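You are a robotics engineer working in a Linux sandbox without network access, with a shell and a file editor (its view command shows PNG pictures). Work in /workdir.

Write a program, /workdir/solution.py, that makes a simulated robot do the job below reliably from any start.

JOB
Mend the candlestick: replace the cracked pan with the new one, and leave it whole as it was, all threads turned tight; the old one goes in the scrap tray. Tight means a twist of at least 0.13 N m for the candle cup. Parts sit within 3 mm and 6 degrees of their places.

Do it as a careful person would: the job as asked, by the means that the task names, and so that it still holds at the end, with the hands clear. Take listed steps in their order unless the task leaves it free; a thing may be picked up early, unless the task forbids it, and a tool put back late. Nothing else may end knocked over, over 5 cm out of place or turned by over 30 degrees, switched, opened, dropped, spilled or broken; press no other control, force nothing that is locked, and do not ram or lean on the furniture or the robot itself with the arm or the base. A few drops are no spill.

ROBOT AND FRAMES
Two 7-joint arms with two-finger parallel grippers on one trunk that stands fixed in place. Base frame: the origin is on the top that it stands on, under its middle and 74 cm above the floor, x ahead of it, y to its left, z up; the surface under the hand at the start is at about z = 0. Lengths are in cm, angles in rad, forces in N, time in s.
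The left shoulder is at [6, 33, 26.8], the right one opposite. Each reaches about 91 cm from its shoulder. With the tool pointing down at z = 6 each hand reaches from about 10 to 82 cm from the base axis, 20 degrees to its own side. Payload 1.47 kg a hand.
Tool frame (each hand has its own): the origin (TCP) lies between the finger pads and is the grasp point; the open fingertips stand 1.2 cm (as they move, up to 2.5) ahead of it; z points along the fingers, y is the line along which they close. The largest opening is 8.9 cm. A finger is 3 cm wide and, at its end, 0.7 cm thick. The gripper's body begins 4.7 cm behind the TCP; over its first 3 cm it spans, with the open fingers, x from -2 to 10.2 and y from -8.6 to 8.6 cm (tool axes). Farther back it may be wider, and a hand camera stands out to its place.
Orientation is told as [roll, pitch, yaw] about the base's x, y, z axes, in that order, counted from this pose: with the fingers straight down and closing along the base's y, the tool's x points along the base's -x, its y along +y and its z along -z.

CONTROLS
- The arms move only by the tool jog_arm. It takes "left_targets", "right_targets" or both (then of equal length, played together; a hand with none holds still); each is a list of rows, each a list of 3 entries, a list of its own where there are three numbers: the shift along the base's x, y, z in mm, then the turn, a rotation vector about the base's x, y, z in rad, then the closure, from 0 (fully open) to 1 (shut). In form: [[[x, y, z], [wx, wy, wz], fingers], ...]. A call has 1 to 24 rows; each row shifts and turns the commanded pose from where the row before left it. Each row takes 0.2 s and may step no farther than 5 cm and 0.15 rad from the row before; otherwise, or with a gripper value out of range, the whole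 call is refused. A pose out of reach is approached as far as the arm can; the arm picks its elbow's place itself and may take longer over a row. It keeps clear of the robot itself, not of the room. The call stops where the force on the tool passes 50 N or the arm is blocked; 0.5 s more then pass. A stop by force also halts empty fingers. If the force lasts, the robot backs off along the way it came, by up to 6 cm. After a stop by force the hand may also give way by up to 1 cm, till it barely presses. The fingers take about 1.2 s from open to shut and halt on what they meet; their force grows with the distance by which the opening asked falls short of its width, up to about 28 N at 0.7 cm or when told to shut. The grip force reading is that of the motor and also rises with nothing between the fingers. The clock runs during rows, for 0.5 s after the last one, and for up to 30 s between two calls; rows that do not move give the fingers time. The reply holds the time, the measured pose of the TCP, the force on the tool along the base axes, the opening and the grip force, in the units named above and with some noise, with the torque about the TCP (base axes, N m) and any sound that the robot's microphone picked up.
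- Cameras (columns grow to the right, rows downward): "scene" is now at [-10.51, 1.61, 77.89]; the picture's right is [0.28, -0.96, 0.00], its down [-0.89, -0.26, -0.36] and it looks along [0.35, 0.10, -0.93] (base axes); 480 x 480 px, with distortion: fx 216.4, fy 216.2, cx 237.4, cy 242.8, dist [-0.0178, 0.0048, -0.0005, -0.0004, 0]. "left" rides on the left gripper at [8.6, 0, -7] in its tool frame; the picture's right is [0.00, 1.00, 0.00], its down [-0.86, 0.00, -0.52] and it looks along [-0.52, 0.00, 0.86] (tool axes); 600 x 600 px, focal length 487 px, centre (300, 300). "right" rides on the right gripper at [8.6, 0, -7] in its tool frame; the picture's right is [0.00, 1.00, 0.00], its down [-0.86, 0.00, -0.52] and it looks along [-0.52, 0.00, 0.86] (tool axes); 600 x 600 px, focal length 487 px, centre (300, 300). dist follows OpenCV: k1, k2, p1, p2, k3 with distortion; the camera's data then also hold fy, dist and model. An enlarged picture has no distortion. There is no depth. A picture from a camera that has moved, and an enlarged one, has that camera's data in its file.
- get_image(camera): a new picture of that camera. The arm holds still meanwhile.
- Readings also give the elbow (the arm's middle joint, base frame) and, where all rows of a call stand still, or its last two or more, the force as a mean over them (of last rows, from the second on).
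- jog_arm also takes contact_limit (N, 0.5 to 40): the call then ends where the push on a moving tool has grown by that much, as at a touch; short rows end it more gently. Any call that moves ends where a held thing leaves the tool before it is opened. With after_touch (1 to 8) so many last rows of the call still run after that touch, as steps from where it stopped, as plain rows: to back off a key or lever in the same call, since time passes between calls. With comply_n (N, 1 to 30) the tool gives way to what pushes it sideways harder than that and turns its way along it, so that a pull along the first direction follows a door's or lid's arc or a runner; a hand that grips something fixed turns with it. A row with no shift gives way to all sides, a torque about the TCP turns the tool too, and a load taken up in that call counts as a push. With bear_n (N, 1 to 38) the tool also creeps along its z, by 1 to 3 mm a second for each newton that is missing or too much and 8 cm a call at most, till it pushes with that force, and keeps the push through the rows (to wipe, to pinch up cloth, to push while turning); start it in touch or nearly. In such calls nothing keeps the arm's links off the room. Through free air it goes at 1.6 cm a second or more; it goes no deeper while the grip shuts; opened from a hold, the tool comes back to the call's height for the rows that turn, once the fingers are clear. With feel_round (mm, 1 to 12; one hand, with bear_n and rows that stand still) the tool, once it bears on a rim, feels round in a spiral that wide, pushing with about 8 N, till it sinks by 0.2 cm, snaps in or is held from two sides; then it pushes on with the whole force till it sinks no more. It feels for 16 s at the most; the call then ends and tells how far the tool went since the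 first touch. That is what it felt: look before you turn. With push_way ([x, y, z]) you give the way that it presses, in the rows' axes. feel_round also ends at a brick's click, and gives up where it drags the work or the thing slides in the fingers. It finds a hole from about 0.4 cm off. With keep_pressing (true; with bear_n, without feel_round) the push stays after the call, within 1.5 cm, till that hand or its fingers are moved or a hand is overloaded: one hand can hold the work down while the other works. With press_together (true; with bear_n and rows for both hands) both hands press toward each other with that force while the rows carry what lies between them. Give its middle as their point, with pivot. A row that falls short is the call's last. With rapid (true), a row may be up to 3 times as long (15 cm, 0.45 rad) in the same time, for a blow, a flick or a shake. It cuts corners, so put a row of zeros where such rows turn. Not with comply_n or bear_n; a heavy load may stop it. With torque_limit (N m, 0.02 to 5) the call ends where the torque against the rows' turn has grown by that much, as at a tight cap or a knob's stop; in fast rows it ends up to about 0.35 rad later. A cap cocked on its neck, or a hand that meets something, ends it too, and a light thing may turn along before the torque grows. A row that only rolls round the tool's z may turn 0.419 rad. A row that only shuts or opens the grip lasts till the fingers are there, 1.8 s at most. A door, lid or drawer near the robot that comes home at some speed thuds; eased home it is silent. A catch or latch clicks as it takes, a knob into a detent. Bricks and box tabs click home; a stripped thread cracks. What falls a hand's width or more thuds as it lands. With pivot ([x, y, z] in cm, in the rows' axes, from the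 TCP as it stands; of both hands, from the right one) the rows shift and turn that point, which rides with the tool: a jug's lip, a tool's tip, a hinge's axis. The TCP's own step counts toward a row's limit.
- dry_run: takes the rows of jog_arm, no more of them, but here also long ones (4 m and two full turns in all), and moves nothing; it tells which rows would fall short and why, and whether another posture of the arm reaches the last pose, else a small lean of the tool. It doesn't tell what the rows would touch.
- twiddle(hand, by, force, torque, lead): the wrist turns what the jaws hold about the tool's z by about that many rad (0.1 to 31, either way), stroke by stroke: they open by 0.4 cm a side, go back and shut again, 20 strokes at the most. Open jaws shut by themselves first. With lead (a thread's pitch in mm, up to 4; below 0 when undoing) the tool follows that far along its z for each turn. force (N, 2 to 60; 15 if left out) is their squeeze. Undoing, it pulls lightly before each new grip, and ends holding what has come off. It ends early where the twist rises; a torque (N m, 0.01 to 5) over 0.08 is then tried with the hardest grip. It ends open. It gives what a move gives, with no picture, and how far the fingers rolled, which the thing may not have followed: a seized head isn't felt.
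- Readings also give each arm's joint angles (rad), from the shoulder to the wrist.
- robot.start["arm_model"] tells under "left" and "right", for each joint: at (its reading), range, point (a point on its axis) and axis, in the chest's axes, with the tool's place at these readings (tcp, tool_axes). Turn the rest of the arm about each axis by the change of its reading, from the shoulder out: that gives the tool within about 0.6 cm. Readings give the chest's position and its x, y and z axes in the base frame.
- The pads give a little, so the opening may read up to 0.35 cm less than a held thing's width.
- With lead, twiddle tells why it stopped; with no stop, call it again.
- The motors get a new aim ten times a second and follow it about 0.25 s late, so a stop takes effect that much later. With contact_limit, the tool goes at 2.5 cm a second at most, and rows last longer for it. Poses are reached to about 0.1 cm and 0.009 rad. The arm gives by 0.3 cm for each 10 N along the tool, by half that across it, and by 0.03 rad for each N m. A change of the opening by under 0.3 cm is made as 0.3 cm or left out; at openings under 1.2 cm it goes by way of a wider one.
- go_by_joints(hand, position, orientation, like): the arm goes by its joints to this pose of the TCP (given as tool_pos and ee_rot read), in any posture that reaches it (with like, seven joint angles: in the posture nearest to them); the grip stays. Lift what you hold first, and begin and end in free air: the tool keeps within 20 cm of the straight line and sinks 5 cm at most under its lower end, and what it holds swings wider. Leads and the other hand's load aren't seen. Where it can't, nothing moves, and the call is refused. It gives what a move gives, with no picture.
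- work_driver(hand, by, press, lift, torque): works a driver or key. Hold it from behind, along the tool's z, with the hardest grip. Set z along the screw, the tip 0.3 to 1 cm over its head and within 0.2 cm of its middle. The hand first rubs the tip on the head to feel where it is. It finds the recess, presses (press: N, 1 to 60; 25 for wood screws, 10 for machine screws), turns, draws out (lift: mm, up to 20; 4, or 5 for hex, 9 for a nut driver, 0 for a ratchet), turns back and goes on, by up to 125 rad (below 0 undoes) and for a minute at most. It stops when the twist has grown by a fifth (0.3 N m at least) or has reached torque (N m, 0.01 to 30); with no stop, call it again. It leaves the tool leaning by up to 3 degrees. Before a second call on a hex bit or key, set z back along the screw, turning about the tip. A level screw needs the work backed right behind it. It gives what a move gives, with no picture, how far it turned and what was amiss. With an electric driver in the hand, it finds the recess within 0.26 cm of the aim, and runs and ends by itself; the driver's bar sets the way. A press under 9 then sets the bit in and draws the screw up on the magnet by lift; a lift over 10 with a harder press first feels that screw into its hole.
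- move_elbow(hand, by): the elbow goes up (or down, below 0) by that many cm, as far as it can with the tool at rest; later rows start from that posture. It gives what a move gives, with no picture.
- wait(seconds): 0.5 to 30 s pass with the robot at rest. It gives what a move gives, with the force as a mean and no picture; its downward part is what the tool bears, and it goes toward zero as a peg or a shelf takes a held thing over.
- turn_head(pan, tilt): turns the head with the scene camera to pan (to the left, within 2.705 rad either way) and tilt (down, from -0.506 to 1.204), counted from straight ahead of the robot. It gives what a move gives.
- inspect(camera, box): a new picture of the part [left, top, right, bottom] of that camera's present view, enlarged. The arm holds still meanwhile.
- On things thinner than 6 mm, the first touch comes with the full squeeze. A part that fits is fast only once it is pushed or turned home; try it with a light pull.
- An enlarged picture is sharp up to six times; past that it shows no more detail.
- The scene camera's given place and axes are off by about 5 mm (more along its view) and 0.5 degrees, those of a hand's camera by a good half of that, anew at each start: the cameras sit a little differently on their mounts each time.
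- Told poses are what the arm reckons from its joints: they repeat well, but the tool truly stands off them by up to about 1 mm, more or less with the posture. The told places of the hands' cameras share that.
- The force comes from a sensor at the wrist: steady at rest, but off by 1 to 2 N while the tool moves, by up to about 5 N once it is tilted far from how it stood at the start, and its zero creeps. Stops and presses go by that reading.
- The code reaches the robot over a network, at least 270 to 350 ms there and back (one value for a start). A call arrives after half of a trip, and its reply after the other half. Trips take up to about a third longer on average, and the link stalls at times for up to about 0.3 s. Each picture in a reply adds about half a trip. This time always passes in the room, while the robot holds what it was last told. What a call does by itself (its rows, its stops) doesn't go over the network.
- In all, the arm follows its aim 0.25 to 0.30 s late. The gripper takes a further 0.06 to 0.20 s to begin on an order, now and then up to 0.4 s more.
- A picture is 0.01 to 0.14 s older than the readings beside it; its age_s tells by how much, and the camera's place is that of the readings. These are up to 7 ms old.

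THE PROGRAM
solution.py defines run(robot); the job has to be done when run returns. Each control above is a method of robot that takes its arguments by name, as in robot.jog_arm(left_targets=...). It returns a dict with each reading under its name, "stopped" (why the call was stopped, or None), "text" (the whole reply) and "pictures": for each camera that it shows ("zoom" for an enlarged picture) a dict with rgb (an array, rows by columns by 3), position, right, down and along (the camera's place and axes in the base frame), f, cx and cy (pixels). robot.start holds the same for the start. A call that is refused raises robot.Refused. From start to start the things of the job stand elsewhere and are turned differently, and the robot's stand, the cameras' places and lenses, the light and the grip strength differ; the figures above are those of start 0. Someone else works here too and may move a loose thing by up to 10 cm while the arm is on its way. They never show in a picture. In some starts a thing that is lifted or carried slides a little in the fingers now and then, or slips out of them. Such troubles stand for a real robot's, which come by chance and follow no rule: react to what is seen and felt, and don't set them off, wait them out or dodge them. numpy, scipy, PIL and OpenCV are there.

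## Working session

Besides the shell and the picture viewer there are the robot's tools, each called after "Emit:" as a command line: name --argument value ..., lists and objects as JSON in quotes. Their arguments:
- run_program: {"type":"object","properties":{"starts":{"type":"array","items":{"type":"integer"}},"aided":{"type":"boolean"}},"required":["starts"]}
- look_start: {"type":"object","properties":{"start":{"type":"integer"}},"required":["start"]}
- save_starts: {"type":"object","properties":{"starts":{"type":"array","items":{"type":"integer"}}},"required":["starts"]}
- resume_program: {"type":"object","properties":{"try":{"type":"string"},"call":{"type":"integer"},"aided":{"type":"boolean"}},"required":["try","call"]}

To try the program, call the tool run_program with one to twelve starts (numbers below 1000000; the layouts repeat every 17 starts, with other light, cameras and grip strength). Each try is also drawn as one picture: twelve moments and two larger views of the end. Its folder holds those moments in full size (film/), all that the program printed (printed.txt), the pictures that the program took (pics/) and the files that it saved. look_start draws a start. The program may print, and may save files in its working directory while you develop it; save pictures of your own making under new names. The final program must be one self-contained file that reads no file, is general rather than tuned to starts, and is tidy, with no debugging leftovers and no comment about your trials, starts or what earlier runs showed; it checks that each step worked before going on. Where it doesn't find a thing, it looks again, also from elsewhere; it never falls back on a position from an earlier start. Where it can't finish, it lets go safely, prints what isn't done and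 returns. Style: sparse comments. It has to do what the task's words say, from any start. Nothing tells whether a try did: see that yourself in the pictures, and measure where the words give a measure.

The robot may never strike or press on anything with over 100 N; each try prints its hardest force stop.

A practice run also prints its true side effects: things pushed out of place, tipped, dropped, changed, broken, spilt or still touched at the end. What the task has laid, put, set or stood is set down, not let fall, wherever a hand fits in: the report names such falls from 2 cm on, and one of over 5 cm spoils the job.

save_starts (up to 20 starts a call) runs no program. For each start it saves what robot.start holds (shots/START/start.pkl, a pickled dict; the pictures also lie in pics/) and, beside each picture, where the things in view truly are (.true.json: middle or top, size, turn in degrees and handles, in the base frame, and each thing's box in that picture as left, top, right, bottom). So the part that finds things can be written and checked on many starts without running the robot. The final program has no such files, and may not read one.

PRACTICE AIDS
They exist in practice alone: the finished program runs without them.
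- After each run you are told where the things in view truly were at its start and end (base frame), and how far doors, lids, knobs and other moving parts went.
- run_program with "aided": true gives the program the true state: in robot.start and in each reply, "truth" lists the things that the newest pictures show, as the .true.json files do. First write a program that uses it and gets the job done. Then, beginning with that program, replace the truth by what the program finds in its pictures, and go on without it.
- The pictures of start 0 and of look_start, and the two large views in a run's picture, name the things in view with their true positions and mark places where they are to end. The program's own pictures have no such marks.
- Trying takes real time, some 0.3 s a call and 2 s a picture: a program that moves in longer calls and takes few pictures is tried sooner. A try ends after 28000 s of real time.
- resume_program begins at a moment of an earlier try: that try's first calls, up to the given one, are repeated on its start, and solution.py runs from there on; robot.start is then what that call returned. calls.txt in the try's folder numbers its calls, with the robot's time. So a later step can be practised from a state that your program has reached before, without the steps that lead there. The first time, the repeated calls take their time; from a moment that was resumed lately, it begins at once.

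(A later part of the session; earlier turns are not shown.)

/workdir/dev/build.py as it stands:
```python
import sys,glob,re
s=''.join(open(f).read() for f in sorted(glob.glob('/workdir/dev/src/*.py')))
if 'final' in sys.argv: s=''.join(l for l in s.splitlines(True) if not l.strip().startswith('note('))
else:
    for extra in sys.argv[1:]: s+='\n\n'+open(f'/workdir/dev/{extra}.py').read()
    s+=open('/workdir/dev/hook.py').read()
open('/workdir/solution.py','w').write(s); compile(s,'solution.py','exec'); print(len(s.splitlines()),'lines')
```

```bash
cd /workdir && cat dev/src/c_arm.py dev/src/b_things.py
```

```text
DOWN = np.diag([-1.0, 1, -1])
NONE = np.zeros(3)
FULL_OPENING, WRIST_LENGTH, PAD = 8.88, 24.7, 1.2
NEAREST, FARTHEST, HIGH, ELBOW_LIMIT = 24, 69, 38, 57


class Mishap(Exception):
    pass


class OutOfReach(Mishap):
    pass


class NotFound(Mishap):
    pass


def wrist_of(tool):
    return tool.p - WRIST_LENGTH * tool.axis


def kept_from(point, centre, least, most=np.inf):
    way = at_height(point - centre, 0)
    return point + unit(way) * (np.clip(np.linalg.norm(way), least, most) - np.linalg.norm(way))


class Arm:
    """One arm. Its twist is the hand's turn from where the camera points away from the shoulder."""

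    def __init__(self, robot, side):
        self.robot, self.side, self.sign = robot, side, 1 if side == 'left' else -1
        self.shoulder = np.array([6, 33 * self.sign, 26.8])
        self.mount, self.bias = np.zeros(6), np.zeros(3)
        self.closure, self.load, self.caution = 0.0, None, {}
        self.read(robot.start)

    def read(self, reply):
        place, angles, moment, self.width, joints, self.elbow = (reply[f'{self.side}_{key}'] for key in (
            'tool_pos', 'ee_rot', 'moment', 'gripper_width', 'joint angles', 'elbow'))
        self.tool = Pose(self.bias + place, Rotation.from_euler('xyz', angles).as_matrix() @ DOWN)
        self.torque, self.wrist = moment[2], self.sign * joints[6]
        self.flipped = abs(joints[4]) > np.pi / 2 and joints[5] < 0

    def look(self):
        """A picture; the tool's pose is kept in step with the camera's."""
        view = View(self.robot.get_image(camera=self.side)['pictures'][self.side], self.mount)
        self.bias = np.clip(self.bias + view.tool.p - self.tool.p, -0.3, 0.3)
        self.tool = view.tool
        return view

    def reaches(self, point):
        return NEAREST <= apart(point, self.shoulder) <= FARTHEST

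    def vantage(self, point):
        """The nearest place where the hand can turn freely."""
        point = kept_from(kept_from(point, NONE, 18), self.shoulder * [1, -1, 1], 28)
        return kept_from(point, self.shoulder, NEAREST + 1, FARTHEST)

    def pose(self, place, twist, pitch=0.0):
        """A tool pose; a positive pitch raises the camera's side."""
        return Pose(place, turn((twist + bearing(place - self.shoulder) + np.pi) * Z) @ turn(pitch * Y) @ DOWN)

    def attitude(self, pose, near=0):
        """The lean (a rotation vector) and the twist of a tool pose."""
        lean = swing(-Z, pose.axis)
        twist = bearing(turn(-lean) @ pose.R[:, 0]) - bearing(pose.p - self.shoulder)
        return lean, near + wrap(twist - near)

    @property
    def twist(self):
        return self.attitude(self.tool, self.wrist)[1]

    def steps(self, start, target, coarse=False):
        """Steps of (shift, turn) between two tool poses, turning the way that the wrist has room for."""
        ends = []
        for pose in start, target:
            lean, twist = self.attitude(pose, self.wrist if pose is self.tool else 0)
            ends.append([*lean, twist + bearing(pose.p - self.shoulder)])
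        way, change = target.p - start.p, np.subtract(*ends)
        n = int(max(np.linalg.norm(way) / 4, (np.linalg.norm(change[:3]) + abs(change[3])) / 0.14)) + 1
        n = min(n, 8) if coarse else n
        turns = [turn(row[:3]) @ turn(row[3] * Z) for row in np.linspace(*ends, n + 1)]
        return [(way / n, turn_vector(b @ a.T)) for a, b in zip(turns, turns[1:])]

    def rows(self, steps):
        return {f'{self.side}_targets': [[(10 * way).tolist(), vector.tolist(), self.closure] for way, vector in steps]}

    def can_pass(self, *poses):
        steps = [step for a, b in zip((self.tool, *poses), poses) for step in self.steps(a, b, coarse=True)]
        return 'fall short' not in self.robot.dry_run(**self.rows(steps))['text']

    def jog(self, steps, **limits):
        """Play the steps; tells whether they were stopped. After an unforeseen stop the arm goes on gently."""
        while steps:
            n = self.safe_count(steps[:24])
            batch, steps, before = steps[:n], steps[n:], abs(self.elbow[1])
            reply = self.robot.jog_arm(**self.rows(batch), **(limits or self.caution))
            self.read(reply)
            if self.load and (self.width < self.load.width - 0.9 or 'left the tool' in str(reply['stopped'])):
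                part, self.load = self.load, None
                part.pose, part.hold, part.lost = Pose(at_height(self.tool.p, BOARD_TOP)), None, True
                raise Mishap(f'the {part.name} slipped out of the fingers')
            if reply['stopped']:
                self.caution = self.caution if limits else {'contact_limit': 10}
                return True
            if abs(self.elbow[1]) > max(before + 0.3, ELBOW_LIMIT):
                self.read(self.robot.jog_arm(**self.rows([(-way, -vector) for way, vector in batch[::-1]])))
                raise OutOfReach(f'the {self.side} elbow would swing too wide')
        return False

    def safe_count(self, steps):
        """How many steps can't swing the elbow past its limit. One that has strayed sideways is raised first."""
        sway = np.cumsum([np.linalg.norm(way) + 28 * np.linalg.norm(np.cross(vector, self.tool.axis))
                          for way, vector in steps])
        across = unit(np.cross(Z, wrist_of(self.tool) - self.shoulder))
        if sway[-1] > 6 and abs(across @ (self.elbow - self.shoulder)) > 7:
            note('elbow', across @ (self.elbow - self.shoulder), self.elbow)
            self.read(self.robot.move_elbow(hand=self.side, by=20))
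            note('elbow now', across @ (self.elbow - self.shoulder), self.elbow)
        return max(1, np.searchsorted(sway, ELBOW_LIMIT + 2 - abs(self.elbow[1])))

    def shift(self, way, step=4.0, **limits):
        n = int(np.linalg.norm(way) / step) + 1
        return self.jog([(way / n, NONE)] * n, **limits)

    def roll(self, angle, rise=0.0, **limits):
        n = int(abs(angle) / (0.4 if self.tool.lean > 3.1 and not limits else 0.14)) + 1
        return self.jog([(rise / n * Z, angle / n * Z)] * n, **limits)

    def go(self, target, **limits):
        for _ in range(3):
            if self.jog(self.steps(self.tool, target), **limits):
                raise Mishap('the hand met something on its way')
            if self.flipped:
                self.unwind()
                raise Mishap(f'the {self.side} wrist had turned over')
            if np.linalg.norm(target.p - self.tool.p) < 0.3 and np.linalg.norm(target.R - self.tool.R) < 0.04:
                return
        raise OutOfReach(f'the {self.side} hand fell short of its aim')

    def unwind(self):
        """High over the table, go back to the usual posture with the elbow up."""
        self.shift(max(HIGH - self.tool.p[2], 0) * Z)
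        place = at_height(self.vantage(self.tool.p), HIGH)
        angle = bearing(place - self.shoulder)
        self.read(self.robot.go_by_joints(hand=self.side, position=place.tolist(), orientation=[0, 0, wrap(angle + np.pi)],
                                          like=[-self.sign * angle, 0, 0, 2, 0, 1.3, 0]))

    def open(self, width):
        if self.load:
            self.load.pose, self.load.hold, self.load = self.tool @ self.load.hold, None, None
        self.closure = 1 - width / FULL_OPENING
        self.jog([(NONE, NONE)])

    def grip(self, part):
        self.closure = 1.0
        self.jog([(NONE, NONE)])
        if abs(self.width - part.width) > 0.45:
            self.open(part.opening)
            raise Mishap(f'the fingers missed the {part.name}')

    def carry(self, part):
        """The pads have centred the gripped part between them."""
        hold = self.tool.inverse() @ part.pose
        self.load, part.hold = part, Pose(hold.p * [1, 0, 1], turn(swing(hold.axis, hold.axis * [1, 0, 1])) @ hold.R)

    def check_load(self):
        """Look how the carried part sits in the fingers now; gives the picture."""
        view, part = self.look(), self.load
        if abs(part.pitch) < LYING:
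            pose, quality = part.measure_held(view, self.tool @ part.hold)
            if quality > 0.3:
                part.hold = self.tool.inverse() @ pose
            note('held', part.name, part.hold.p, np.degrees(part.pitch), quality, self.width)
        return view

    def load_met(self, height):
        """The load's end has touched at this height, so there it lies on the camera's line of sight."""
        part, eye = self.load, (self.tool @ CAMERA_ON_TOOL).p
        pose = self.tool @ part.hold
        end = eye + (pose.p - eye) * (height - eye[2]) / (pose.p[2] - eye[2])
        axis = at_height(part.middle(pose) - end, part.height / 2)
        part.hold = self.tool.inverse() @ Pose(end, turn(swing(pose.axis, axis)) @ pose.R)


UPRIGHT = [1, 1, 0, 0, 0, 0]
SLANTED, LYING = 0.25, 0.7


def pitch_of(hold):
    """How far the top of a held part is turned from the wrist toward the camera."""
    return np.arctan2(hold.axis[0], -hold.axis[2])


def next_tilt(pitch):
    """The least tilt at which a hand can put down a part held at this pitch: upright, on its side or as it is."""
    if -0.85 < pitch < 1.15:
        return 0
    tilt = np.clip(np.copysign(np.pi / 2, pitch), pitch - 1, pitch + 0.55)
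    return tilt if abs(tilt) < 1.9 else pitch


class Thing:
    """guesses() searches a patch of a view, measure() finds the pose near a guess, refine() checks a known one."""

    pose, height, enough, lost = None, 0, 0.3, False

    def refine(self, views, pose):
        return pose, 1

    def middle(self, pose):
        return pose((0, 0, self.height / 2))

    def obstacles(self):
        """Upright cylinders round the thing: rows of (x, y, top, radius)."""
        return []


class Spot(Thing):
    name = 'board'

    def __init__(self, place):
        self.pose = Pose(at_height(place, BOARD_TOP))


class Stem(Thing):
    name = 'candlestick'

    def __init__(self, parts):
        self.parts = parts

    def guesses(self, view, *patch):
        pose, score = find_foot(view, *patch)
        return [pose] if score > 0.4 else []

    def measure(self, views, guess):
        return self.refine(views, Pose(np.median([find_foot(view, guess.p, 3, 3)[0].p for view in views], 0)))

    def calibrate(self, views, guess):
        """Measure the whole candlestick together with how the camera sits on its hand."""
        views[0].mount[:] = 0
        pose = Pose(np.median([find_foot(view, guess.p, 3, 3)[0].p for view in views], 0))
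        for shape in foot_shape, candlestick_shape:
            pose, quality = fit(views, shape, pose, UPRIGHT, calibrate=True, reaches=(12, 8, 4, 3, 2))
        return pose, quality

    def refine(self, views, pose):
        pose, quality = fit(views, foot_shape, pose, UPRIGHT)
        if sum(part.mounted for part in self.parts) == 1:
            by_stud, seen = fit(views, stud_shape, pose, np.multiply(UPRIGHT, 0.1), reaches=(5, 3, 2))
            note('stud', by_stud.p - pose.p, seen)
            pose = by_stud if seen > 0.3 else pose
        return pose, quality

    def covers(self, places, eye):
        """Which places are seen on the stem or behind it."""
        ray = (eye - places) / (eye - places)[..., 2:]
        return np.any([apart(places + (z - places[..., 2:]) * ray, self.pose.p) < radius
                       for z, radius in ((1.5, 4.8), (4, 2.6), (7, 2.2), (10, 2.2), (13.5, 1.5))], 0)

    def obstacles(self):
        return [[*self.pose((0, 0, top)), radius] for top, radius in ((PAN_SEAT, 1.7), (STUD_TOP, 0.5))]


class Block(Thing):
    name, lost = 'wooden block', True

    def guesses(self, view, centre, *_):
        return [Pose(find_block(view, self.pose.p, 8)[0], self.pose.R)]

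    def measure(self, views, guess):
        place = np.median([find_block(view, guess.p, 3)[0] for view in views], 0)
        return fit(views, block_shape, Pose(place, guess.R), [1, 1, 0, 0, 0, 0.1], reaches=(10, 6, 3, 2))

    def obstacles(self):
        return [[*self.pose((x, y, BLOCK_TOP)), 2.3 - half] for half in (1.0, 1.8)
                for x, y in product((-half, half), repeat=2)]


class Tray(Thing):
    name, enough, lost = 'scrap tray', 0.32, True

    def guesses(self, view, *patch):
        pose, score = find_tray([view], *patch)
        return [pose] if score > 0.4 else []

    def measure(self, views, guess):
        return find_tray(views, guess.p, 4, 4)

    def obstacles(self):
        grid = product(np.linspace(-6.35, 6.35, 19), np.linspace(-5.35, 5.35, 17))
        return [[*self.pose((x, y, TRAY_RIM)), 0.45] for x, y in grid if abs(x) > 6.3 or abs(y) > 5.3]


class Part(Thing):
    """A loose round part. While it is carried, hold is its pose in the tool's frame."""

    hold, misses = None, 0

    def __init__(self, name):
        self.name = name
        self.radius, self.height = np.max(self.profile, 0)

    @property
    def mounted(self):
        return bool(self.pose and not self.hold and not self.lost and self.pose.p[2] > PAN_SEAT)

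    @property
    def pitch(self):
        return pitch_of(self.hold)

    @property
    def grip_heights(self):
        return [self.grip_height]

    def half_height(self, tilt):
        return abs(np.cos(tilt)) * self.height / 2 + abs(np.sin(tilt)) * self.radius

    def resting(self, middle, tilt=0.0, toward=X):
        """Its pose on the board, with its top tilted that way."""
        R = turn(tilt * np.cross(Z, toward))
        return Pose(at_height(middle, BOARD_TOP + self.half_height(tilt)), R).raised(-self.height / 2)

    def measure(self, views, guess):
        """Where it is not plainly upright, try how else it may rest: on the board, the table or the stem."""
        best = self.refine(views, scan(views, self.shape_at(guess), guess, 2, 2)[0])
        if best[1] < 0.55 or best[0].lean > LYING:
            levels = (0, PAN_SEAT + 0.2) if guess.p[2] > PAN_SEAT else (0, -BOARD_TOP)
            starts = [pose + level * Z for pose in self.alternatives(views, guess) for level in levels]
            scans = sorted((scan(views, self.shape_at(pose), pose, 2.5, 2.5) for pose in starts), key=lambda s: -s[1])
            best = best_of([best] + [self.refine(views, pose) for pose, _ in scans[:10]])
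            if best[0].lean > LYING:
                pose = best[0].turned(np.pi * unit(np.cross(Z, best[0].axis)), self.middle(best[0]))
                best = best_of([best, self.refine(views, pose)])
        return best

    def shape_at(self, pose):
        return self.shape

    def refine(self, views, pose):
        spread = [1, 1, 0.5, 0.2, 0.2, 0.2] if pose.lean > 0.1 else [1, 1, 0.5, self.wobble, self.wobble, 0]
        return fit(views, self.shape_at(pose), pose, spread, Pose(self.middle(pose)), reaches=(12, 8, 4, 2.5, 2))

    def measure_held(self, view, pose):
        """It may have slid between the pads, and turned there."""
        tool, results = view.tool, []
        for angle in 0, 0.12, -0.12, 0.25, -0.25:
            turned = pose.turned(angle * tool.R[:, 1], self.middle(pose))
            start, _ = scan([view], self.shape, turned, 0.6, 1.8, tool.R[:, 0], tool.axis)
            results.append(fit([view], self.shape, start, self.held_spread, Pose(self.middle(start), tool.R)))
            if results[0][1] > 0.6:
                break
        return best_of(results)

    def obstacles(self):
        return [[*self.pose((0, 0, h)) + self.radius * np.sin(self.pose.lean) * Z, self.radius]
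                for h in np.linspace(0, self.height, int(self.height) + 1)]


class Pan(Part):
    profile, shape, seat = PAN, staticmethod(pan_shape), PAN_SEAT
    grip_height, width, opening, release, tips = 1.15, 5.7, 7.8, 7.0, 2.15
    wobble, held_spread = 0.3, [0.3, 0.05, 1, 0.1, 0.2, 0]

    def guesses(self, view, *patch):
        ring, ring_score = find_pan(view, *patch)
        dome, dome_score = find_dome(view, *patch)
        note('blob', ring.p, ring_score, dome, dome_score)
        return [ring] * int(ring_score > 0.35) + [self.resting(dome, np.pi)] * int(dome_score > 0.5)

    def alternatives(self, views, guess):
        ways = [(0, X), (np.pi, X), *product((0.35, 0.8, np.pi - 0.35), circle(8))]
        return [self.resting(self.middle(guess), *way) for way in ways]


class Cup(Part):
    profile, shape, seat = CUP, staticmethod(cup_shape), CUP_SEAT
    grip_height, width, opening, release, tips = 2.9, 2.9, 4.8, 4.5, 2.5
    enough, wobble, held_spread = 0.42, 0.03, [0.2, 0.04, 1, 0.01, 0.05, 0]

    def guesses(self, view, *patch):
        place, score = find_cup(view, *patch)
        note('blob', place, score)
        return [Pose(at_height(place, BOARD_TOP))] if score > 0.5 else []

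    def alternatives(self, views, guess):
        ways = [(0, X), (np.pi, X), *product((0.35, 2.1), circle(8)), *product((0.7, 1.1, np.pi / 2), circle(16))]
        return [self.resting(self.middle(guess), *way) for way in ways]


class Candle(Part):
    profile, shape, seat = CANDLE, staticmethod(candle_shape), CANDLE_SEAT
    grip_height, width, opening, release, tips = 7.2, 1.9, 4.0, 3.6, 2.5
    wobble, held_spread = 0.05, [0.03, 0.03, 0.3, 0.005, 0.004, 0]

    @property
    def grip_heights(self):
        return [self.grip_height, 4.5, 2, 9.7] if self.pose.lean > 1 else [self.grip_height]

    def guesses(self, view, *patch):
        """A red streak is the candle lying along it, or standing at its near end."""
        points = find_red(view, *patch)
        if len(points) < 50:
            return []
        middle = points.mean(0)
        along = np.linalg.svd(points - middle, full_matrices=False)[2][0]
        near = points[np.argmin(apart(points, view.camera.p))]
        return [self.resting(middle, np.pi / 2, along), self.resting(near)]

    def alternatives(self, views, guess):
        return [pose for view in views for pose in self.guesses(view, self.middle(guess), 9, 9)]

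    def shape_at(self, pose):
        return candle_shape if pose.lean > LYING else candle_top_shape

    def measure_held(self, view, pose):
        """Its lower end is the first break in the colour of its face."""
        heights = np.arange(3, -4.5, -0.05)
        face = 0.92 * heading(bearing(pose.inverse()(view.camera.p)) + np.linspace(-0.4, 0.4, 9))
        colours = np.nan_to_num(view.colours(pose(face + heights[:, None, None] * Z)).mean(1))
        change = np.linalg.norm(colours[6:] - colours[:-6], axis=1)
        if change.max() > 0.28:
            first = np.argmax(change > 0.28)
            pose = pose.raised(heights[3 + first + np.argmax(change[first:first + 8])])
        return fit([view], candle_end_shape, pose, self.held_spread, view.tool, reaches=(4, 2.5, 2))


class Seat:
    """Where a part is to rest: so high on a thing, below a rim or tip that it passes on the way."""

    def __init__(self, thing, height, rim=0.0):
        self.thing, self.height, self.rim = thing, height, rim

    @property
    def place(self):
        return self.thing.pose(self.height * Z)

    def fits(self, short):
        """Whether a part that touches so much short of the place has gone home."""
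        return short < max(0.3, 0.35 * self.rim)

    def holds(self, part):
        return apart(part.pose.p, self.place) < 0.3 and part.pose.lean < 0.08 and part.pose.p[2] - self.place[2] < 0.25


class InTray(Seat):
    def fits(self, short):
        return abs(short) < 0.3

    def holds(self, part):
        x, y, z = self.thing.pose.inverse()(part.middle(part.pose))
        return abs(x) < 3.8 and abs(y) < 2.8 and z < TRAY_RIM - 0.8


class Aside(Seat):
    """A place to keep a part meanwhile; anywhere off the stem will do."""

    def fits(self, short):
        return short < (0.7 if self.rim else 1.5)

    def holds(self, part):
        return not part.mounted
```

```bash
cd /workdir && cat dev/src/a_vision.py; cat dev/hook.py dev/show.sh dev/x_slip.py; python dev/build.py
```

```text
"""Mend the candlestick: swap the cracked pan for the new one and screw it together again."""
from contextlib import suppress
from itertools import product

import cv2
import numpy as np
from scipy.spatial.distance import cdist
from scipy.spatial.transform import Rotation

X, Y, Z = np.eye(3)

# Colour contrasts, as weights on log RGB.
LIGHT = np.array([1, 1, 1]) / 3
BRASS = np.array([0, 1.0, -1])
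BLUE = np.array([-0.7, -0.3, 1])
RED = np.array([1.0, -1.7, 0.7])
WOOD = np.array([1.0, -0.5, -0.5])

# Round parts as (radius, height) in cm from their undersides.
FOOT = [(0, 0.18), (5.16, 0.18), (5.16, 0.515), (0, 1.3)]
COLUMN = [(1.5, 1.3), (1.5, 11.8)]
STUD = [(0.378, 12.2), (0.378, 13.19), (0.307, 13.35), (0, 13.35)]
PAN = [(0, 0), (1.2, 0), (2.89, 0.55), (2.89, 1.365), (0, 1.365)]
CUP = [(0, 0), (0.92, 0), (0.92, 1.4), (1.45, 1.82), (1.45, 3.95), (1.525, 4.07), (1.525, 4.4), (0, 4.4)]
CANDLE = [(0, 0), (0.9, 0), (0.976, 0.3), (0.976, 9.9), (0.86, 11), (0.27, 11.7), (0, 11.7)]
PAN_SEAT, CUP_SEAT, THREAD_START, STUD_TOP, CANDLE_SEAT = 11.8, 12.2, 12.7, 13.35, 14.2
BOARD_TOP, TRAY_FLOOR, TRAY_RIM, BLOCK_TOP = 0.9, 0.4, 2.6, 2.0
BLOCK_ON_BOARD, PEG_ON_BOARD = (-20, 6, 0), (-10, -6, 0)


def unit(v):
    return v / np.maximum(np.linalg.norm(v, axis=-1, keepdims=True), 1e-9)


def turn(vector):
    return Rotation.from_rotvec(vector).as_matrix()


def turn_vector(matrix):
    return Rotation.from_matrix(matrix).as_rotvec()


def swing(a, b):
    """The shortest turn that takes direction a to b, as a rotation vector."""
    axis = np.cross(a, b)
    return unit(axis) * np.arctan2(np.linalg.norm(axis), a @ b)


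def heading(angle):
    return np.stack([np.cos(angle), np.sin(angle), 0 * angle], -1)


def bearing(v):
    return np.arctan2(v[1], v[0])


def wrap(angle):
    return (angle + np.pi) % (2 * np.pi) - np.pi


def apart(a, b):
    return np.linalg.norm((np.asarray(a) - b)[..., :2], axis=-1)


def at_height(p, z):
    return np.array([p[0], p[1], z])


def circle(n):
    return heading(np.arange(n) * 2 * np.pi / n)


def lattice(a, half_a, b, half_b, step):
    u, v = (np.arange(-round(h / step), round(h / step) + 1) * step for h in (half_a, half_b))
    return u[:, None, None] * a + v[None, :, None] * b


class Pose:
    def __init__(self, p, R=np.eye(3)):
        self.p, self.R = np.array(p, float), R

    def __call__(self, points):
        return self.p + np.asarray(points, float) @ self.R.T

    def __matmul__(self, other):
        return Pose(self(other.p), self.R @ other.R)

    def __add__(self, shift):
        return Pose(self.p + shift, self.R)

    def inverse(self):
        return Pose(-self.R.T @ self.p, self.R.T)

    def turned(self, vector, about):
        R = turn(vector)
        return Pose(about + R @ (self.p - about), R @ self.R)

    def raised(self, height):
        return self + height * self.axis

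    def resembles(self, other):
        return apart(self.p, other.p) < 2 and np.linalg.norm(self.R - other.R) < 0.4

    @property
    def axis(self):
        return self.R[:, 2]

    @property
    def lean(self):
        return np.arccos(np.clip(self.R[2, 2], -1, 1))


CAMERA_ON_TOOL = Pose([8.625, 0, -7.005], turn(-0.5436 * Y) @ turn(np.pi / 2 * Z))


class View:
    """A picture with its camera. mount corrects the told camera pose and may be refined later."""

    def __init__(self, picture, mount):
        axes = np.array([picture[k] for k in ('right', 'down', 'along')], float).T
        self.told, self.mount = Pose(picture['position'], turn(turn_vector(axes))), mount
        self.f, self.centre = picture['f'], np.array([picture['cx'], picture['cy']]) - 0.5
        self.log = np.log(cv2.GaussianBlur(picture['rgb'].astype(np.float32), (0, 0), 0.9) + 6)

    @property
    def camera(self):
        return self.told @ Pose(self.mount[:3], turn(self.mount[3:]))

    @property
    def tool(self):
        return self.told @ CAMERA_ON_TOOL.inverse()

    def project(self, points):
        q = self.camera.inverse()(points)
        return self.centre + self.f * q[..., :2] / np.maximum(q[..., 2:], 0.5)

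    def colours(self, points):
        return cv2.remap(self.log, self.project(points).astype(np.float32), None, cv2.INTER_LINEAR,
                         borderValue=(np.nan,) * 3)

    def seen_at(self, point, height):
        """Where the line of sight through a point passes a height."""
        eye = self.camera.p
        return eye + (point - eye) * (height - eye[2]) / (point[2] - eye[2])

    def pixel(self, points):
        return np.linalg.norm(points - self.camera.p, axis=-1) / self.f


# Shapes: functions of the eye's place that give rows of (point, tangent, outward, inner colour).

def arc(radius, height, colour, eye, first=0, last=180, n=72):
    angles = (np.arange(n) + 0.5) * 360 / n - 180
    angles = angles[(abs(angles) >= first) & (abs(angles) <= last)]
    return [(radius * o + height * Z, np.cross(Z, o), o, colour) for o in heading(np.radians(angles) + bearing(eye))]


def hidden(points, eye, profile, margin=0.1, start=0.3):
    radii, heights = np.array(profile, float).T
    q = points[:, None] + unit(eye - points)[:, None] * np.arange(start, 28, 0.15)[:, None]
    radius = np.interp(q[..., 2], heights + np.arange(len(heights)) * 1e-6, radii, -9, -9)
    return (np.hypot(q[..., 0], q[..., 1]) < radius + margin).any(1)


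def outline(profile, colour, eye, step):
    """The silhouette of a round part."""
    corners = np.array(profile, float)
    sides = np.diff(corners, axis=0)
    normals = unit(sides[:, ::-1] * [1, -1])
    away, rows = np.hypot(*eye[:2]), []
    for i, ((r, z), (dr, dz), (nr, nz)) in enumerate(zip(corners, sides, normals)):
        if i and sides[i - 1] @ normals[i] > 0:
            angles = np.linspace(-np.pi, np.pi, int(2 * np.pi * r / step), endpoint=False)
            facing = normals[i - 1:i + 1] @ [away * np.cos(angles) - r, eye[2] - z + 0 * angles] > 0
            mr, mz = normals[i - 1] + normals[i]
            rows += [(r * o + z * Z, np.cross(Z, o), mr * o + mz * Z, colour)
                     for o in heading(angles[facing[0] != facing[1]] + bearing(eye))]
        reach = nr * r - nz * (eye[2] - z)
        if abs(reach) < nr * away:
            n = int(np.hypot(dr, dz) / step / 1.5)
            for o in heading(np.arccos(reach / (nr * away)) * np.array([1, -1]) + bearing(eye)):
                along = dr * o + dz * Z
                rows += [(r * o + z * Z + along * (k + 0.5) / n, along, nr * o + nz * Z, colour) for k in range(n)]
    inner = hidden(np.array([row[0] + 0.08 * unit(row[2]) for row in rows]), eye, profile, 0, -6)
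    return [row for row, skip in zip(rows, inner) if not skip]


def uncovered(rows, eye, covers):
    points = np.array([row[0] for row in rows])
    skip = np.zeros(len(rows), bool)
    for profile, height in covers:
        skip |= hidden(points - height * Z, eye - height * Z, profile)
    return [row for row, s in zip(rows, skip) if not s]


def pan_shape(eye):
    if eye[2] < 0:
        return outline(PAN, LIGHT, eye, 0.2) + arc(0.42, 0, -LIGHT, eye, n=20)
    return arc(2.617, 1.365, -BLUE, eye) + arc(2.888, 1.365, BLUE, eye, 100) + arc(2.874, 1.07, BLUE, eye, 0, 70)


def cup_shape(eye):
    top = arc(1.172, 4.4, -LIGHT, eye, n=48) if eye[2] > 6 else []
    bottom = arc(0.38, 0, -LIGHT, eye, n=16) + arc(0.9, 0, LIGHT, eye, 0, 80, 32) if eye[2] < -8 else []
    return outline(CUP, BRASS, eye, 0.12) + top + bottom


def candle_shape(eye):
    return outline(CANDLE, RED, eye, 0.15)


def candle_top_shape(eye):
    return [row for row in candle_shape(eye) if row[0][2] > 4]


def candle_end_shape(eye):
    return [row for row in candle_shape(eye) if row[0][2] < 5.5]


def stud_shape(eye):
    return outline(STUD, BRASS, eye, 0.06)


def block_shape(eye):
    rim = arc(1.175, BLOCK_TOP, -LIGHT, eye, n=36)
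    for o in circle(4):
        along = np.cross(Z, o)
        height = 0 if o @ eye > 2.2 else BLOCK_TOP
        rim += [(2.2 * o + s * along + height * Z, along, o, WOOD) for s in np.linspace(-1.8, 1.8, 9)]
    return rim


def foot_shape(eye):
    return uncovered(outline(FOOT, BRASS, eye, 0.3), eye, [(COLUMN, 0)])


def candlestick_shape(eye):
    layers = [(foot_shape, FOOT, 0), (pan_shape, PAN, PAN_SEAT), (cup_shape, CUP, CUP_SEAT),
              (candle_shape, CANDLE, CANDLE_SEAT)]
    rows = []
    for i, (shape, _, height) in enumerate(layers):
        own = [(row[0] + height * Z, *row[1:]) for row in shape(eye - height * Z)]
        rows += uncovered(own, eye, [layer[1:] for layer in layers[i + 1:]])
    return rows


def edge_samples(view, shape, pose):
    eye = view.camera.p
    points, tangents, outward, colours = np.array(shape(pose.inverse()(eye))).transpose(1, 0, 2)
    points = pose(points)
    normals = unit(np.cross(tangents @ pose.R.T, points - eye))
    normals *= np.sign(np.sum(normals * (outward @ pose.R.T), 1, keepdims=True))
    return points, normals, colours


def find_edges(view, points, normals, colours, reach):
    """Offset in pixels and strength of the best edge across each sample."""
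    s = np.arange(-reach - 3.5, reach + 3.6, 0.5)
    seen = view.colours(points[:, None] + (view.pixel(points)[:, None] * s)[..., None] * normals[:, None])
    contrast = np.einsum('msk,mk->ms', seen[:, :-12] - seen[:, 12:], colours)
    slope, s = np.linalg.norm(seen[:, 4:-8] - seen[:, 8:-4], axis=2) * np.clip(contrast / 0.25, 0, 1), s[6:-6]
    slope[np.isnan(slope).any(1)] = 0
    i = np.argmax((slope * (1 - 0.3 * (s / reach) ** 2))[:, 1:-1], 1) + 1
    before, peak, after = (slope[np.arange(len(i)), i + k] for k in (-1, 0, 1))
    good = (peak >= before) & (peak >= after)
    return s[i] + good * 0.25 * (before - after) / np.minimum(before - 2 * peak + after, -1e-6), peak * good


def scan(views, shape, pose, half_a, half_b, a=X, b=Y):
    """The best shift of a shape over a patch spanned by directions a and b, and its score."""
    step = max(3 * views[0].pixel(pose.p), np.sqrt(half_a * half_b) / 12)
    shifts, score = lattice(a, half_a, b, half_b, step).reshape(-1, 1, 3), 0
    for view in views:
        points, normals, colours = edge_samples(view, shape, pose)
        inner, outer = (view.colours(points + shifts + side * step * normals) for side in (-0.8, 0.8))
        score += np.tanh(np.nan_to_num(np.sum((inner - outer) * colours, 2)) / 0.4).mean(1) / len(views)
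    return pose + shifts[np.argmax(score), 0], score.max()


def fit(views, shape, pose, spread, frame=None, calibrate=False, reaches=(7, 4, 2.5, 2)):
    """Fit a pose to the edges in the views; gives it and the share of its edges that were found.

    spread: how far it may shift (cm) and turn (rad) in frame. With calibrate the camera mount is fitted too."""
    frame, mount = frame or Pose(pose.p), views[0].mount
    prior = 1 / np.maximum([*spread, *np.repeat([0.3, 0.006], 3) * calibrate], 1e-5) ** 2
    total, start = np.r_[np.zeros(6), mount * calibrate], pose
    for reach in reaches:
        rows, offsets, weights = [], [], []
        for view in views:
            points, normals, colours = edge_samples(view, shape, pose)
            offset, strength = find_edges(view, points, normals, colours, reach)
            slopes = [sign * v @ f.R for sign, f in ((1, frame), (-1, view.camera))
                      for v in (normals, np.cross(points - f.p, normals))]
            rows.append(np.hstack(slopes) / view.pixel(points)[:, None])
            offsets.append(offset)
            weights.append(np.clip((strength - 0.06) / 0.15, 0, 1))
        rows, offsets, weights = map(np.concatenate, (rows, offsets, weights))
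        step = np.zeros(12)
        for scale in np.maximum(reach / np.array([1.5, 2, 3, 3]), 0.8):
            w = 0.5 * weights / (1 + ((offsets - rows @ step) / scale) ** 2) ** 2
            step = np.linalg.solve(rows.T @ (rows * w[:, None]) + np.diag(prior), rows.T @ (w * offsets) - prior * total)
        total += step
        pose = start.turned(frame.R @ total[3:6], frame.p) + frame.R @ total[:3]
        if calibrate:
            mount[:] = total[6:]
    return pose, np.mean(weights * (abs(offsets - rows @ step) < 1.3))


# Flat patterns for wide searches: rows of (place a, place b, colour that is stronger at a than at b).

def round_pattern(inner, outer, colour, n=24):
    return [(inner * o, outer * o, colour) for o in circle(n)]


def box_pattern(half_x, half_y, inner, outer, colour, n):
    rows = []
    for o, half, other in ((X, half_x, half_y), (-X, half_x, half_y), (Y, half_y, half_x), (-Y, half_y, half_x)):
        for s in np.linspace(-0.8, 0.8, n) * other:
            rows.append((*((half + d) * o + s * np.cross(Z, o) for d in (inner, outer)), colour))
    return rows


FOOT_PATTERN = round_pattern(4.4, 6.0, BRASS / 0.8)
CUP_PATTERN = round_pattern(0.6, 3.6, BRASS / 0.8)
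DOME_PATTERN = round_pattern(2.2, 3.5, LIGHT / 0.4) + round_pattern(1.3, 0, LIGHT / 0.4, 8)
BLOCK_PATTERN = round_pattern(1.7, 3.9, WOOD / 0.4, 16) + round_pattern(1.7, 0.3, LIGHT / 0.4, 8)
TRAY_PATTERN = (box_pattern(6.35, 5.35, -0.7, 0.9, -BRASS / 0.07, 8)
                + box_pattern(6.35, 5.35, 0, -0.6, LIGHT / 0.3, 6))
BOARD_PATTERN = box_pattern(27, 13, -1.5, 1.5, -WOOD / 0.4, 10) + [
    (a + BLOCK_ON_BOARD, b + BLOCK_ON_BOARD, c) for a, b, c in round_pattern(1.7, 4.5, WOOD / 0.4, 8)]


class Plan:
    """A view redrawn from above at one height, over a patch of the table."""

    def __init__(self, view, centre, half_x, half_y, step, border):
        self.step, self.border = step, int(round(border / step))
        self.points = centre + lattice(X, half_x + border, Y, half_y + border, step)
        self.colours = view.colours(self.points)

    def shifted(self, layer, shift=(0, 0)):
        i, j = (self.border + int(round(s / self.step)) for s in shift[:2])
        return layer[i:i + len(layer) - 2 * self.border, j:j + layer.shape[1] - 2 * self.border]

    def best(self, score, allowed=None):
        places = self.shifted(self.points)
        if allowed:
            score = np.where(allowed(places), score, -1)
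        i = np.unravel_index(np.argmax(score), score.shape)
        return places[i], score[i]

    def match(self, pattern, angle=0.0):
        R, layers, score = turn(angle * Z), {}, 0
        for a, b, colour in pattern:
            if tuple(colour) not in layers:
                layers[tuple(colour)] = self.colours @ colour.astype(np.float32)
            layer = layers[tuple(colour)]
            score = score + np.nan_to_num(np.tanh(self.shifted(layer, R @ a) - self.shifted(layer, R @ b)))
        return score / len(pattern)


def best_of(results):
    return max(results, key=lambda result: result[1])


def best_turned(plans, pattern, degrees, allowed=None):
    results = []
    for angle in np.radians(degrees):
        place, score = plans[0].best(np.mean([plan.match(pattern, angle) for plan in plans], 0), allowed)
        results.append((Pose(at_height(place, BOARD_TOP), turn(angle * Z)), score))
    return best_of(results)


def find_board(view, centre, half_x, half_y):
    plan = Plan(view, at_height(centre, BOARD_TOP), half_x, half_y, 0.5, 33)
    return best_turned([plan], BOARD_PATTERN, range(0, 360, 2))


def find_foot(view, centre, half_x, half_y, allowed=None):
    plan = Plan(view, at_height(centre, BOARD_TOP + 0.3), half_x, half_y, 0.25, 6.5)
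    place, score = plan.best(plan.match(FOOT_PATTERN), allowed)
    return Pose(at_height(place, BOARD_TOP)), score


def find_block(view, centre, half):
    plan = Plan(view, at_height(centre, BOARD_TOP + BLOCK_TOP), half, half, 0.1, 4.2)
    place, score = plan.best(plan.match(BLOCK_PATTERN))
    return at_height(place, BOARD_TOP), score


def find_pan(view, centre, half_x, half_y, allowed=None):
    """Look for a thin blue ring, with room for a lean."""
    plan = Plan(view, at_height(centre, BOARD_TOP + 1.2), half_x, half_y, 0.1, 4)
    blue = np.nan_to_num(plan.colours @ BLUE, nan=9).astype(np.float32)
    blue = cv2.GaussianBlur(blue, (0, 0), 1)
    line = cv2.morphologyEx(blue, cv2.MORPH_TOPHAT, np.ones((9, 9), np.uint8)) * (blue < 2)
    line = np.tanh(np.maximum(line - 0.05, 0) / 0.15)
    near = cv2.dilate(line, cv2.getStructuringElement(cv2.MORPH_ELLIPSE, (9, 9)))
    score = np.mean([0.7 * plan.shifted(near, 2.75 * o) + 0.3 * plan.shifted(line, 2.75 * o)
                     - 0.5 * plan.shifted(line, 1.6 * o) for o in circle(32)], 0)
    place, score = plan.best(score, allowed)
    return Pose(at_height(place, BOARD_TOP)), score


def find_dome(view, centre, half_x, half_y, allowed=None):
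    plan = Plan(view, at_height(centre, BOARD_TOP + 1), half_x, half_y, 0.15, 4)
    return plan.best(plan.match(DOME_PATTERN), allowed)


def find_cup(view, centre, half_x, half_y, allowed=None):
    plan = Plan(view, at_height(centre, BOARD_TOP + 2), half_x, half_y, 0.25, 4)
    return plan.best(plan.match(CUP_PATTERN), allowed)


def find_red(view, centre, half_x, half_y, allowed=None):
    """The points of the largest red patch."""
    plan = Plan(view, at_height(centre, BOARD_TOP + 1), half_x, half_y, 0.2, 0)
    red = (np.nan_to_num(plan.colours @ RED) > 0.45) & (allowed(plan.points) if allowed else True)
    count, labels = cv2.connectedComponents(red.astype(np.uint8))
    return max((plan.points[labels == i] for i in range(1, count)), key=len, default=[])


def find_tray(views, centre, half_x, half_y, allowed=None):
    plans = [Plan(view, at_height(centre, BOARD_TOP + TRAY_RIM), half_x, half_y, 0.2, 9.5) for view in views]
    return best_turned(plans, TRAY_PATTERN, range(0, 180, 4), allowed)


import pickle, builtins, time, traceback
np.set_printoptions(suppress=True, precision=2, linewidth=220)
_LOG = open('log.txt', 'w'); _PICS = []; _STATE = {'t': 0, 'n': 0, 'T': {}, 'last': {}}
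def _f(a):
    if isinstance(a, (float, np.floating)): return '%.3f' % a
    if isinstance(a, (list, tuple)): return '(' + ' '.join(_f(b) for b in a) + ')'
    return str(a)
def note(*a): builtins.print('%6.1f c%d p%d' % (_STATE['t'], _STATE['n'], len(_PICS)), *map(_f, a), file=_LOG, flush=True)
def print(*a): note('PRINT', *a); builtins.print('%.0f' % _STATE['t'], *a)
class _Robot:
    def __init__(s, r): s.r, s.start, s.Refused = r, r.start, r.Refused
    def __getattr__(s, k):
        def call(**a):
            o = getattr(s.r, k)(**a); _STATE['n'] += 1
            if 'time_s' in o: _STATE['t'] = o['time_s']
            if 'left_tool_pos' in o: _STATE['last'] = {k: v for k, v in o.items() if k not in ('pictures', 'truth', 'arm_model')}
            for t in o.get('truth', []):
                if 'centre' in t: _STATE['T'][t['name']] = t
            for sd in 'left', 'right':
                e = o.get(sd + '_elbow')
                if e is not None and abs(e[1]) > 60 and k != 'get_image': note('  ! elbow far', sd, e)
            if k == 'jog_arm':
                ex = [l[:150] for l in o['text'].split('\n') if not any(l.startswith(k) for k in ('left_', 'right_', 'chest', 'head', 'time_s', 'left joints', 'right joints', 'stopped in'))]
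                if ex: note('  !', ex)
                if o['stopped'] and 'as much as was asked' not in o['stopped'] and 'torque' not in o['stopped']: note('  ! stop', o['stopped'][:150])
            for cam, p in (o.get('pictures') or {}).items():
                p = dict(p); p['rgb'] = None; p.update(cam=cam, tag=str(_STATE['n']), T=dict(_STATE['T']), last=_STATE['last']); _PICS.append(p)
            return o
        return call
_run = run
def run(robot):
    try: _run(_Robot(robot))
    except Exception:
        note(traceback.format_exc()); builtins.print(traceback.format_exc()[-900:])
    finally:
        note('END cpu', time.process_time()); pickle.dump(_PICS, open('pics.pkl', 'wb'))
#!/bin/bash
# show.sh run from count
grep -v -E "p[0-9]+ +(cup \[|tighten|elbow|stud|blob|aim board|! elbow)" runs/$1/log.txt | awk -v t=$2 '$1+0>=t' | cut -c1-${4:-150} | head -$3
# Development only: lets the load go early in a carry, to practise the recovery.
_jog, _persist = Arm.jog, Job.persist
_DROP = {'left': None, 'rng': None}
DROP_P = dict(take_candle_out=0.6, take_cup_off=0.8, scrap_old_pan=0.7, fit_new_pan=0.5, screw_cup_on=0.6, put_candle_in=0.7)
def persist(self, step):
    if _DROP['rng'] is None:
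        _DROP['rng'] = np.random.default_rng(int(abs(sum(self.robot.start['pictures']['scene']['position'])) * 1e4) + SEED)
    rng = _DROP['rng']
    high = step.__name__ in ('take_candle_out', 'take_cup_off', 'scrap_old_pan')
    _DROP['left'] = rng.uniform(1.0, 12 if high else 30) if rng.random() < DROP_P.get(step.__name__, 0) else None
    return _persist(self, step)
def jog(self, steps, **limits):
    if self.load and _DROP['left'] is not None and not limits:
        d = np.cumsum([np.linalg.norm(s[0]) for s in steps])
        if d[-1] < _DROP['left']: _DROP['left'] -= d[-1]
        else:
            i = int(np.searchsorted(d, _DROP['left'])); _DROP['left'] = None
            j = max(0, i - 2)
            rows = self.rows(steps[:i + 1] + [(NONE, NONE)] * 2)
            key, = rows
            for r in rows[key][j:]: r[2] = 1 - (self.load.width + 1.2) / FULL_OPENING
            for k in range(0, len(rows[key]), 24): self.read(self.robot.jog_arm(**{key: rows[key][k:k + 24]}))
            note('DROP', self.load.name, self.tool.p)
            return _jog(self, [(NONE, NONE)])
    return _jog(self, steps, **limits)
Arm.jog, Job.persist = jog, persist
SEED = 1
1440 lines
```

```bash
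cd /workdir && awk 'length>120 {print FILENAME": "FNR": "length": "$0}' dev/src/*.py; python -m pyflakes --version 2>/dev/null; ls runs | tail -3
```

```text
dev/src/a_vision.py: 301: 121:             step = np.linalg.solve(rows.T @ (rows * w[:, None]) + np.diag(prior), rows.T @ (w * offsets) - prior * total)
dev/src/c_arm.py: 149: 123:         self.read(self.robot.go_by_joints(hand=self.side, position=place.tolist(), orientation=[0, 0, wrap(angle + np.pi)],
dev/src/d_job.py: 294: 122:             behind = at_height(middle + (((in_line - middle) @ way).min() - part.radius - 1.5) * way, 0) + aside * R[:, 0]
047_start145
048_start150
049_start146
```

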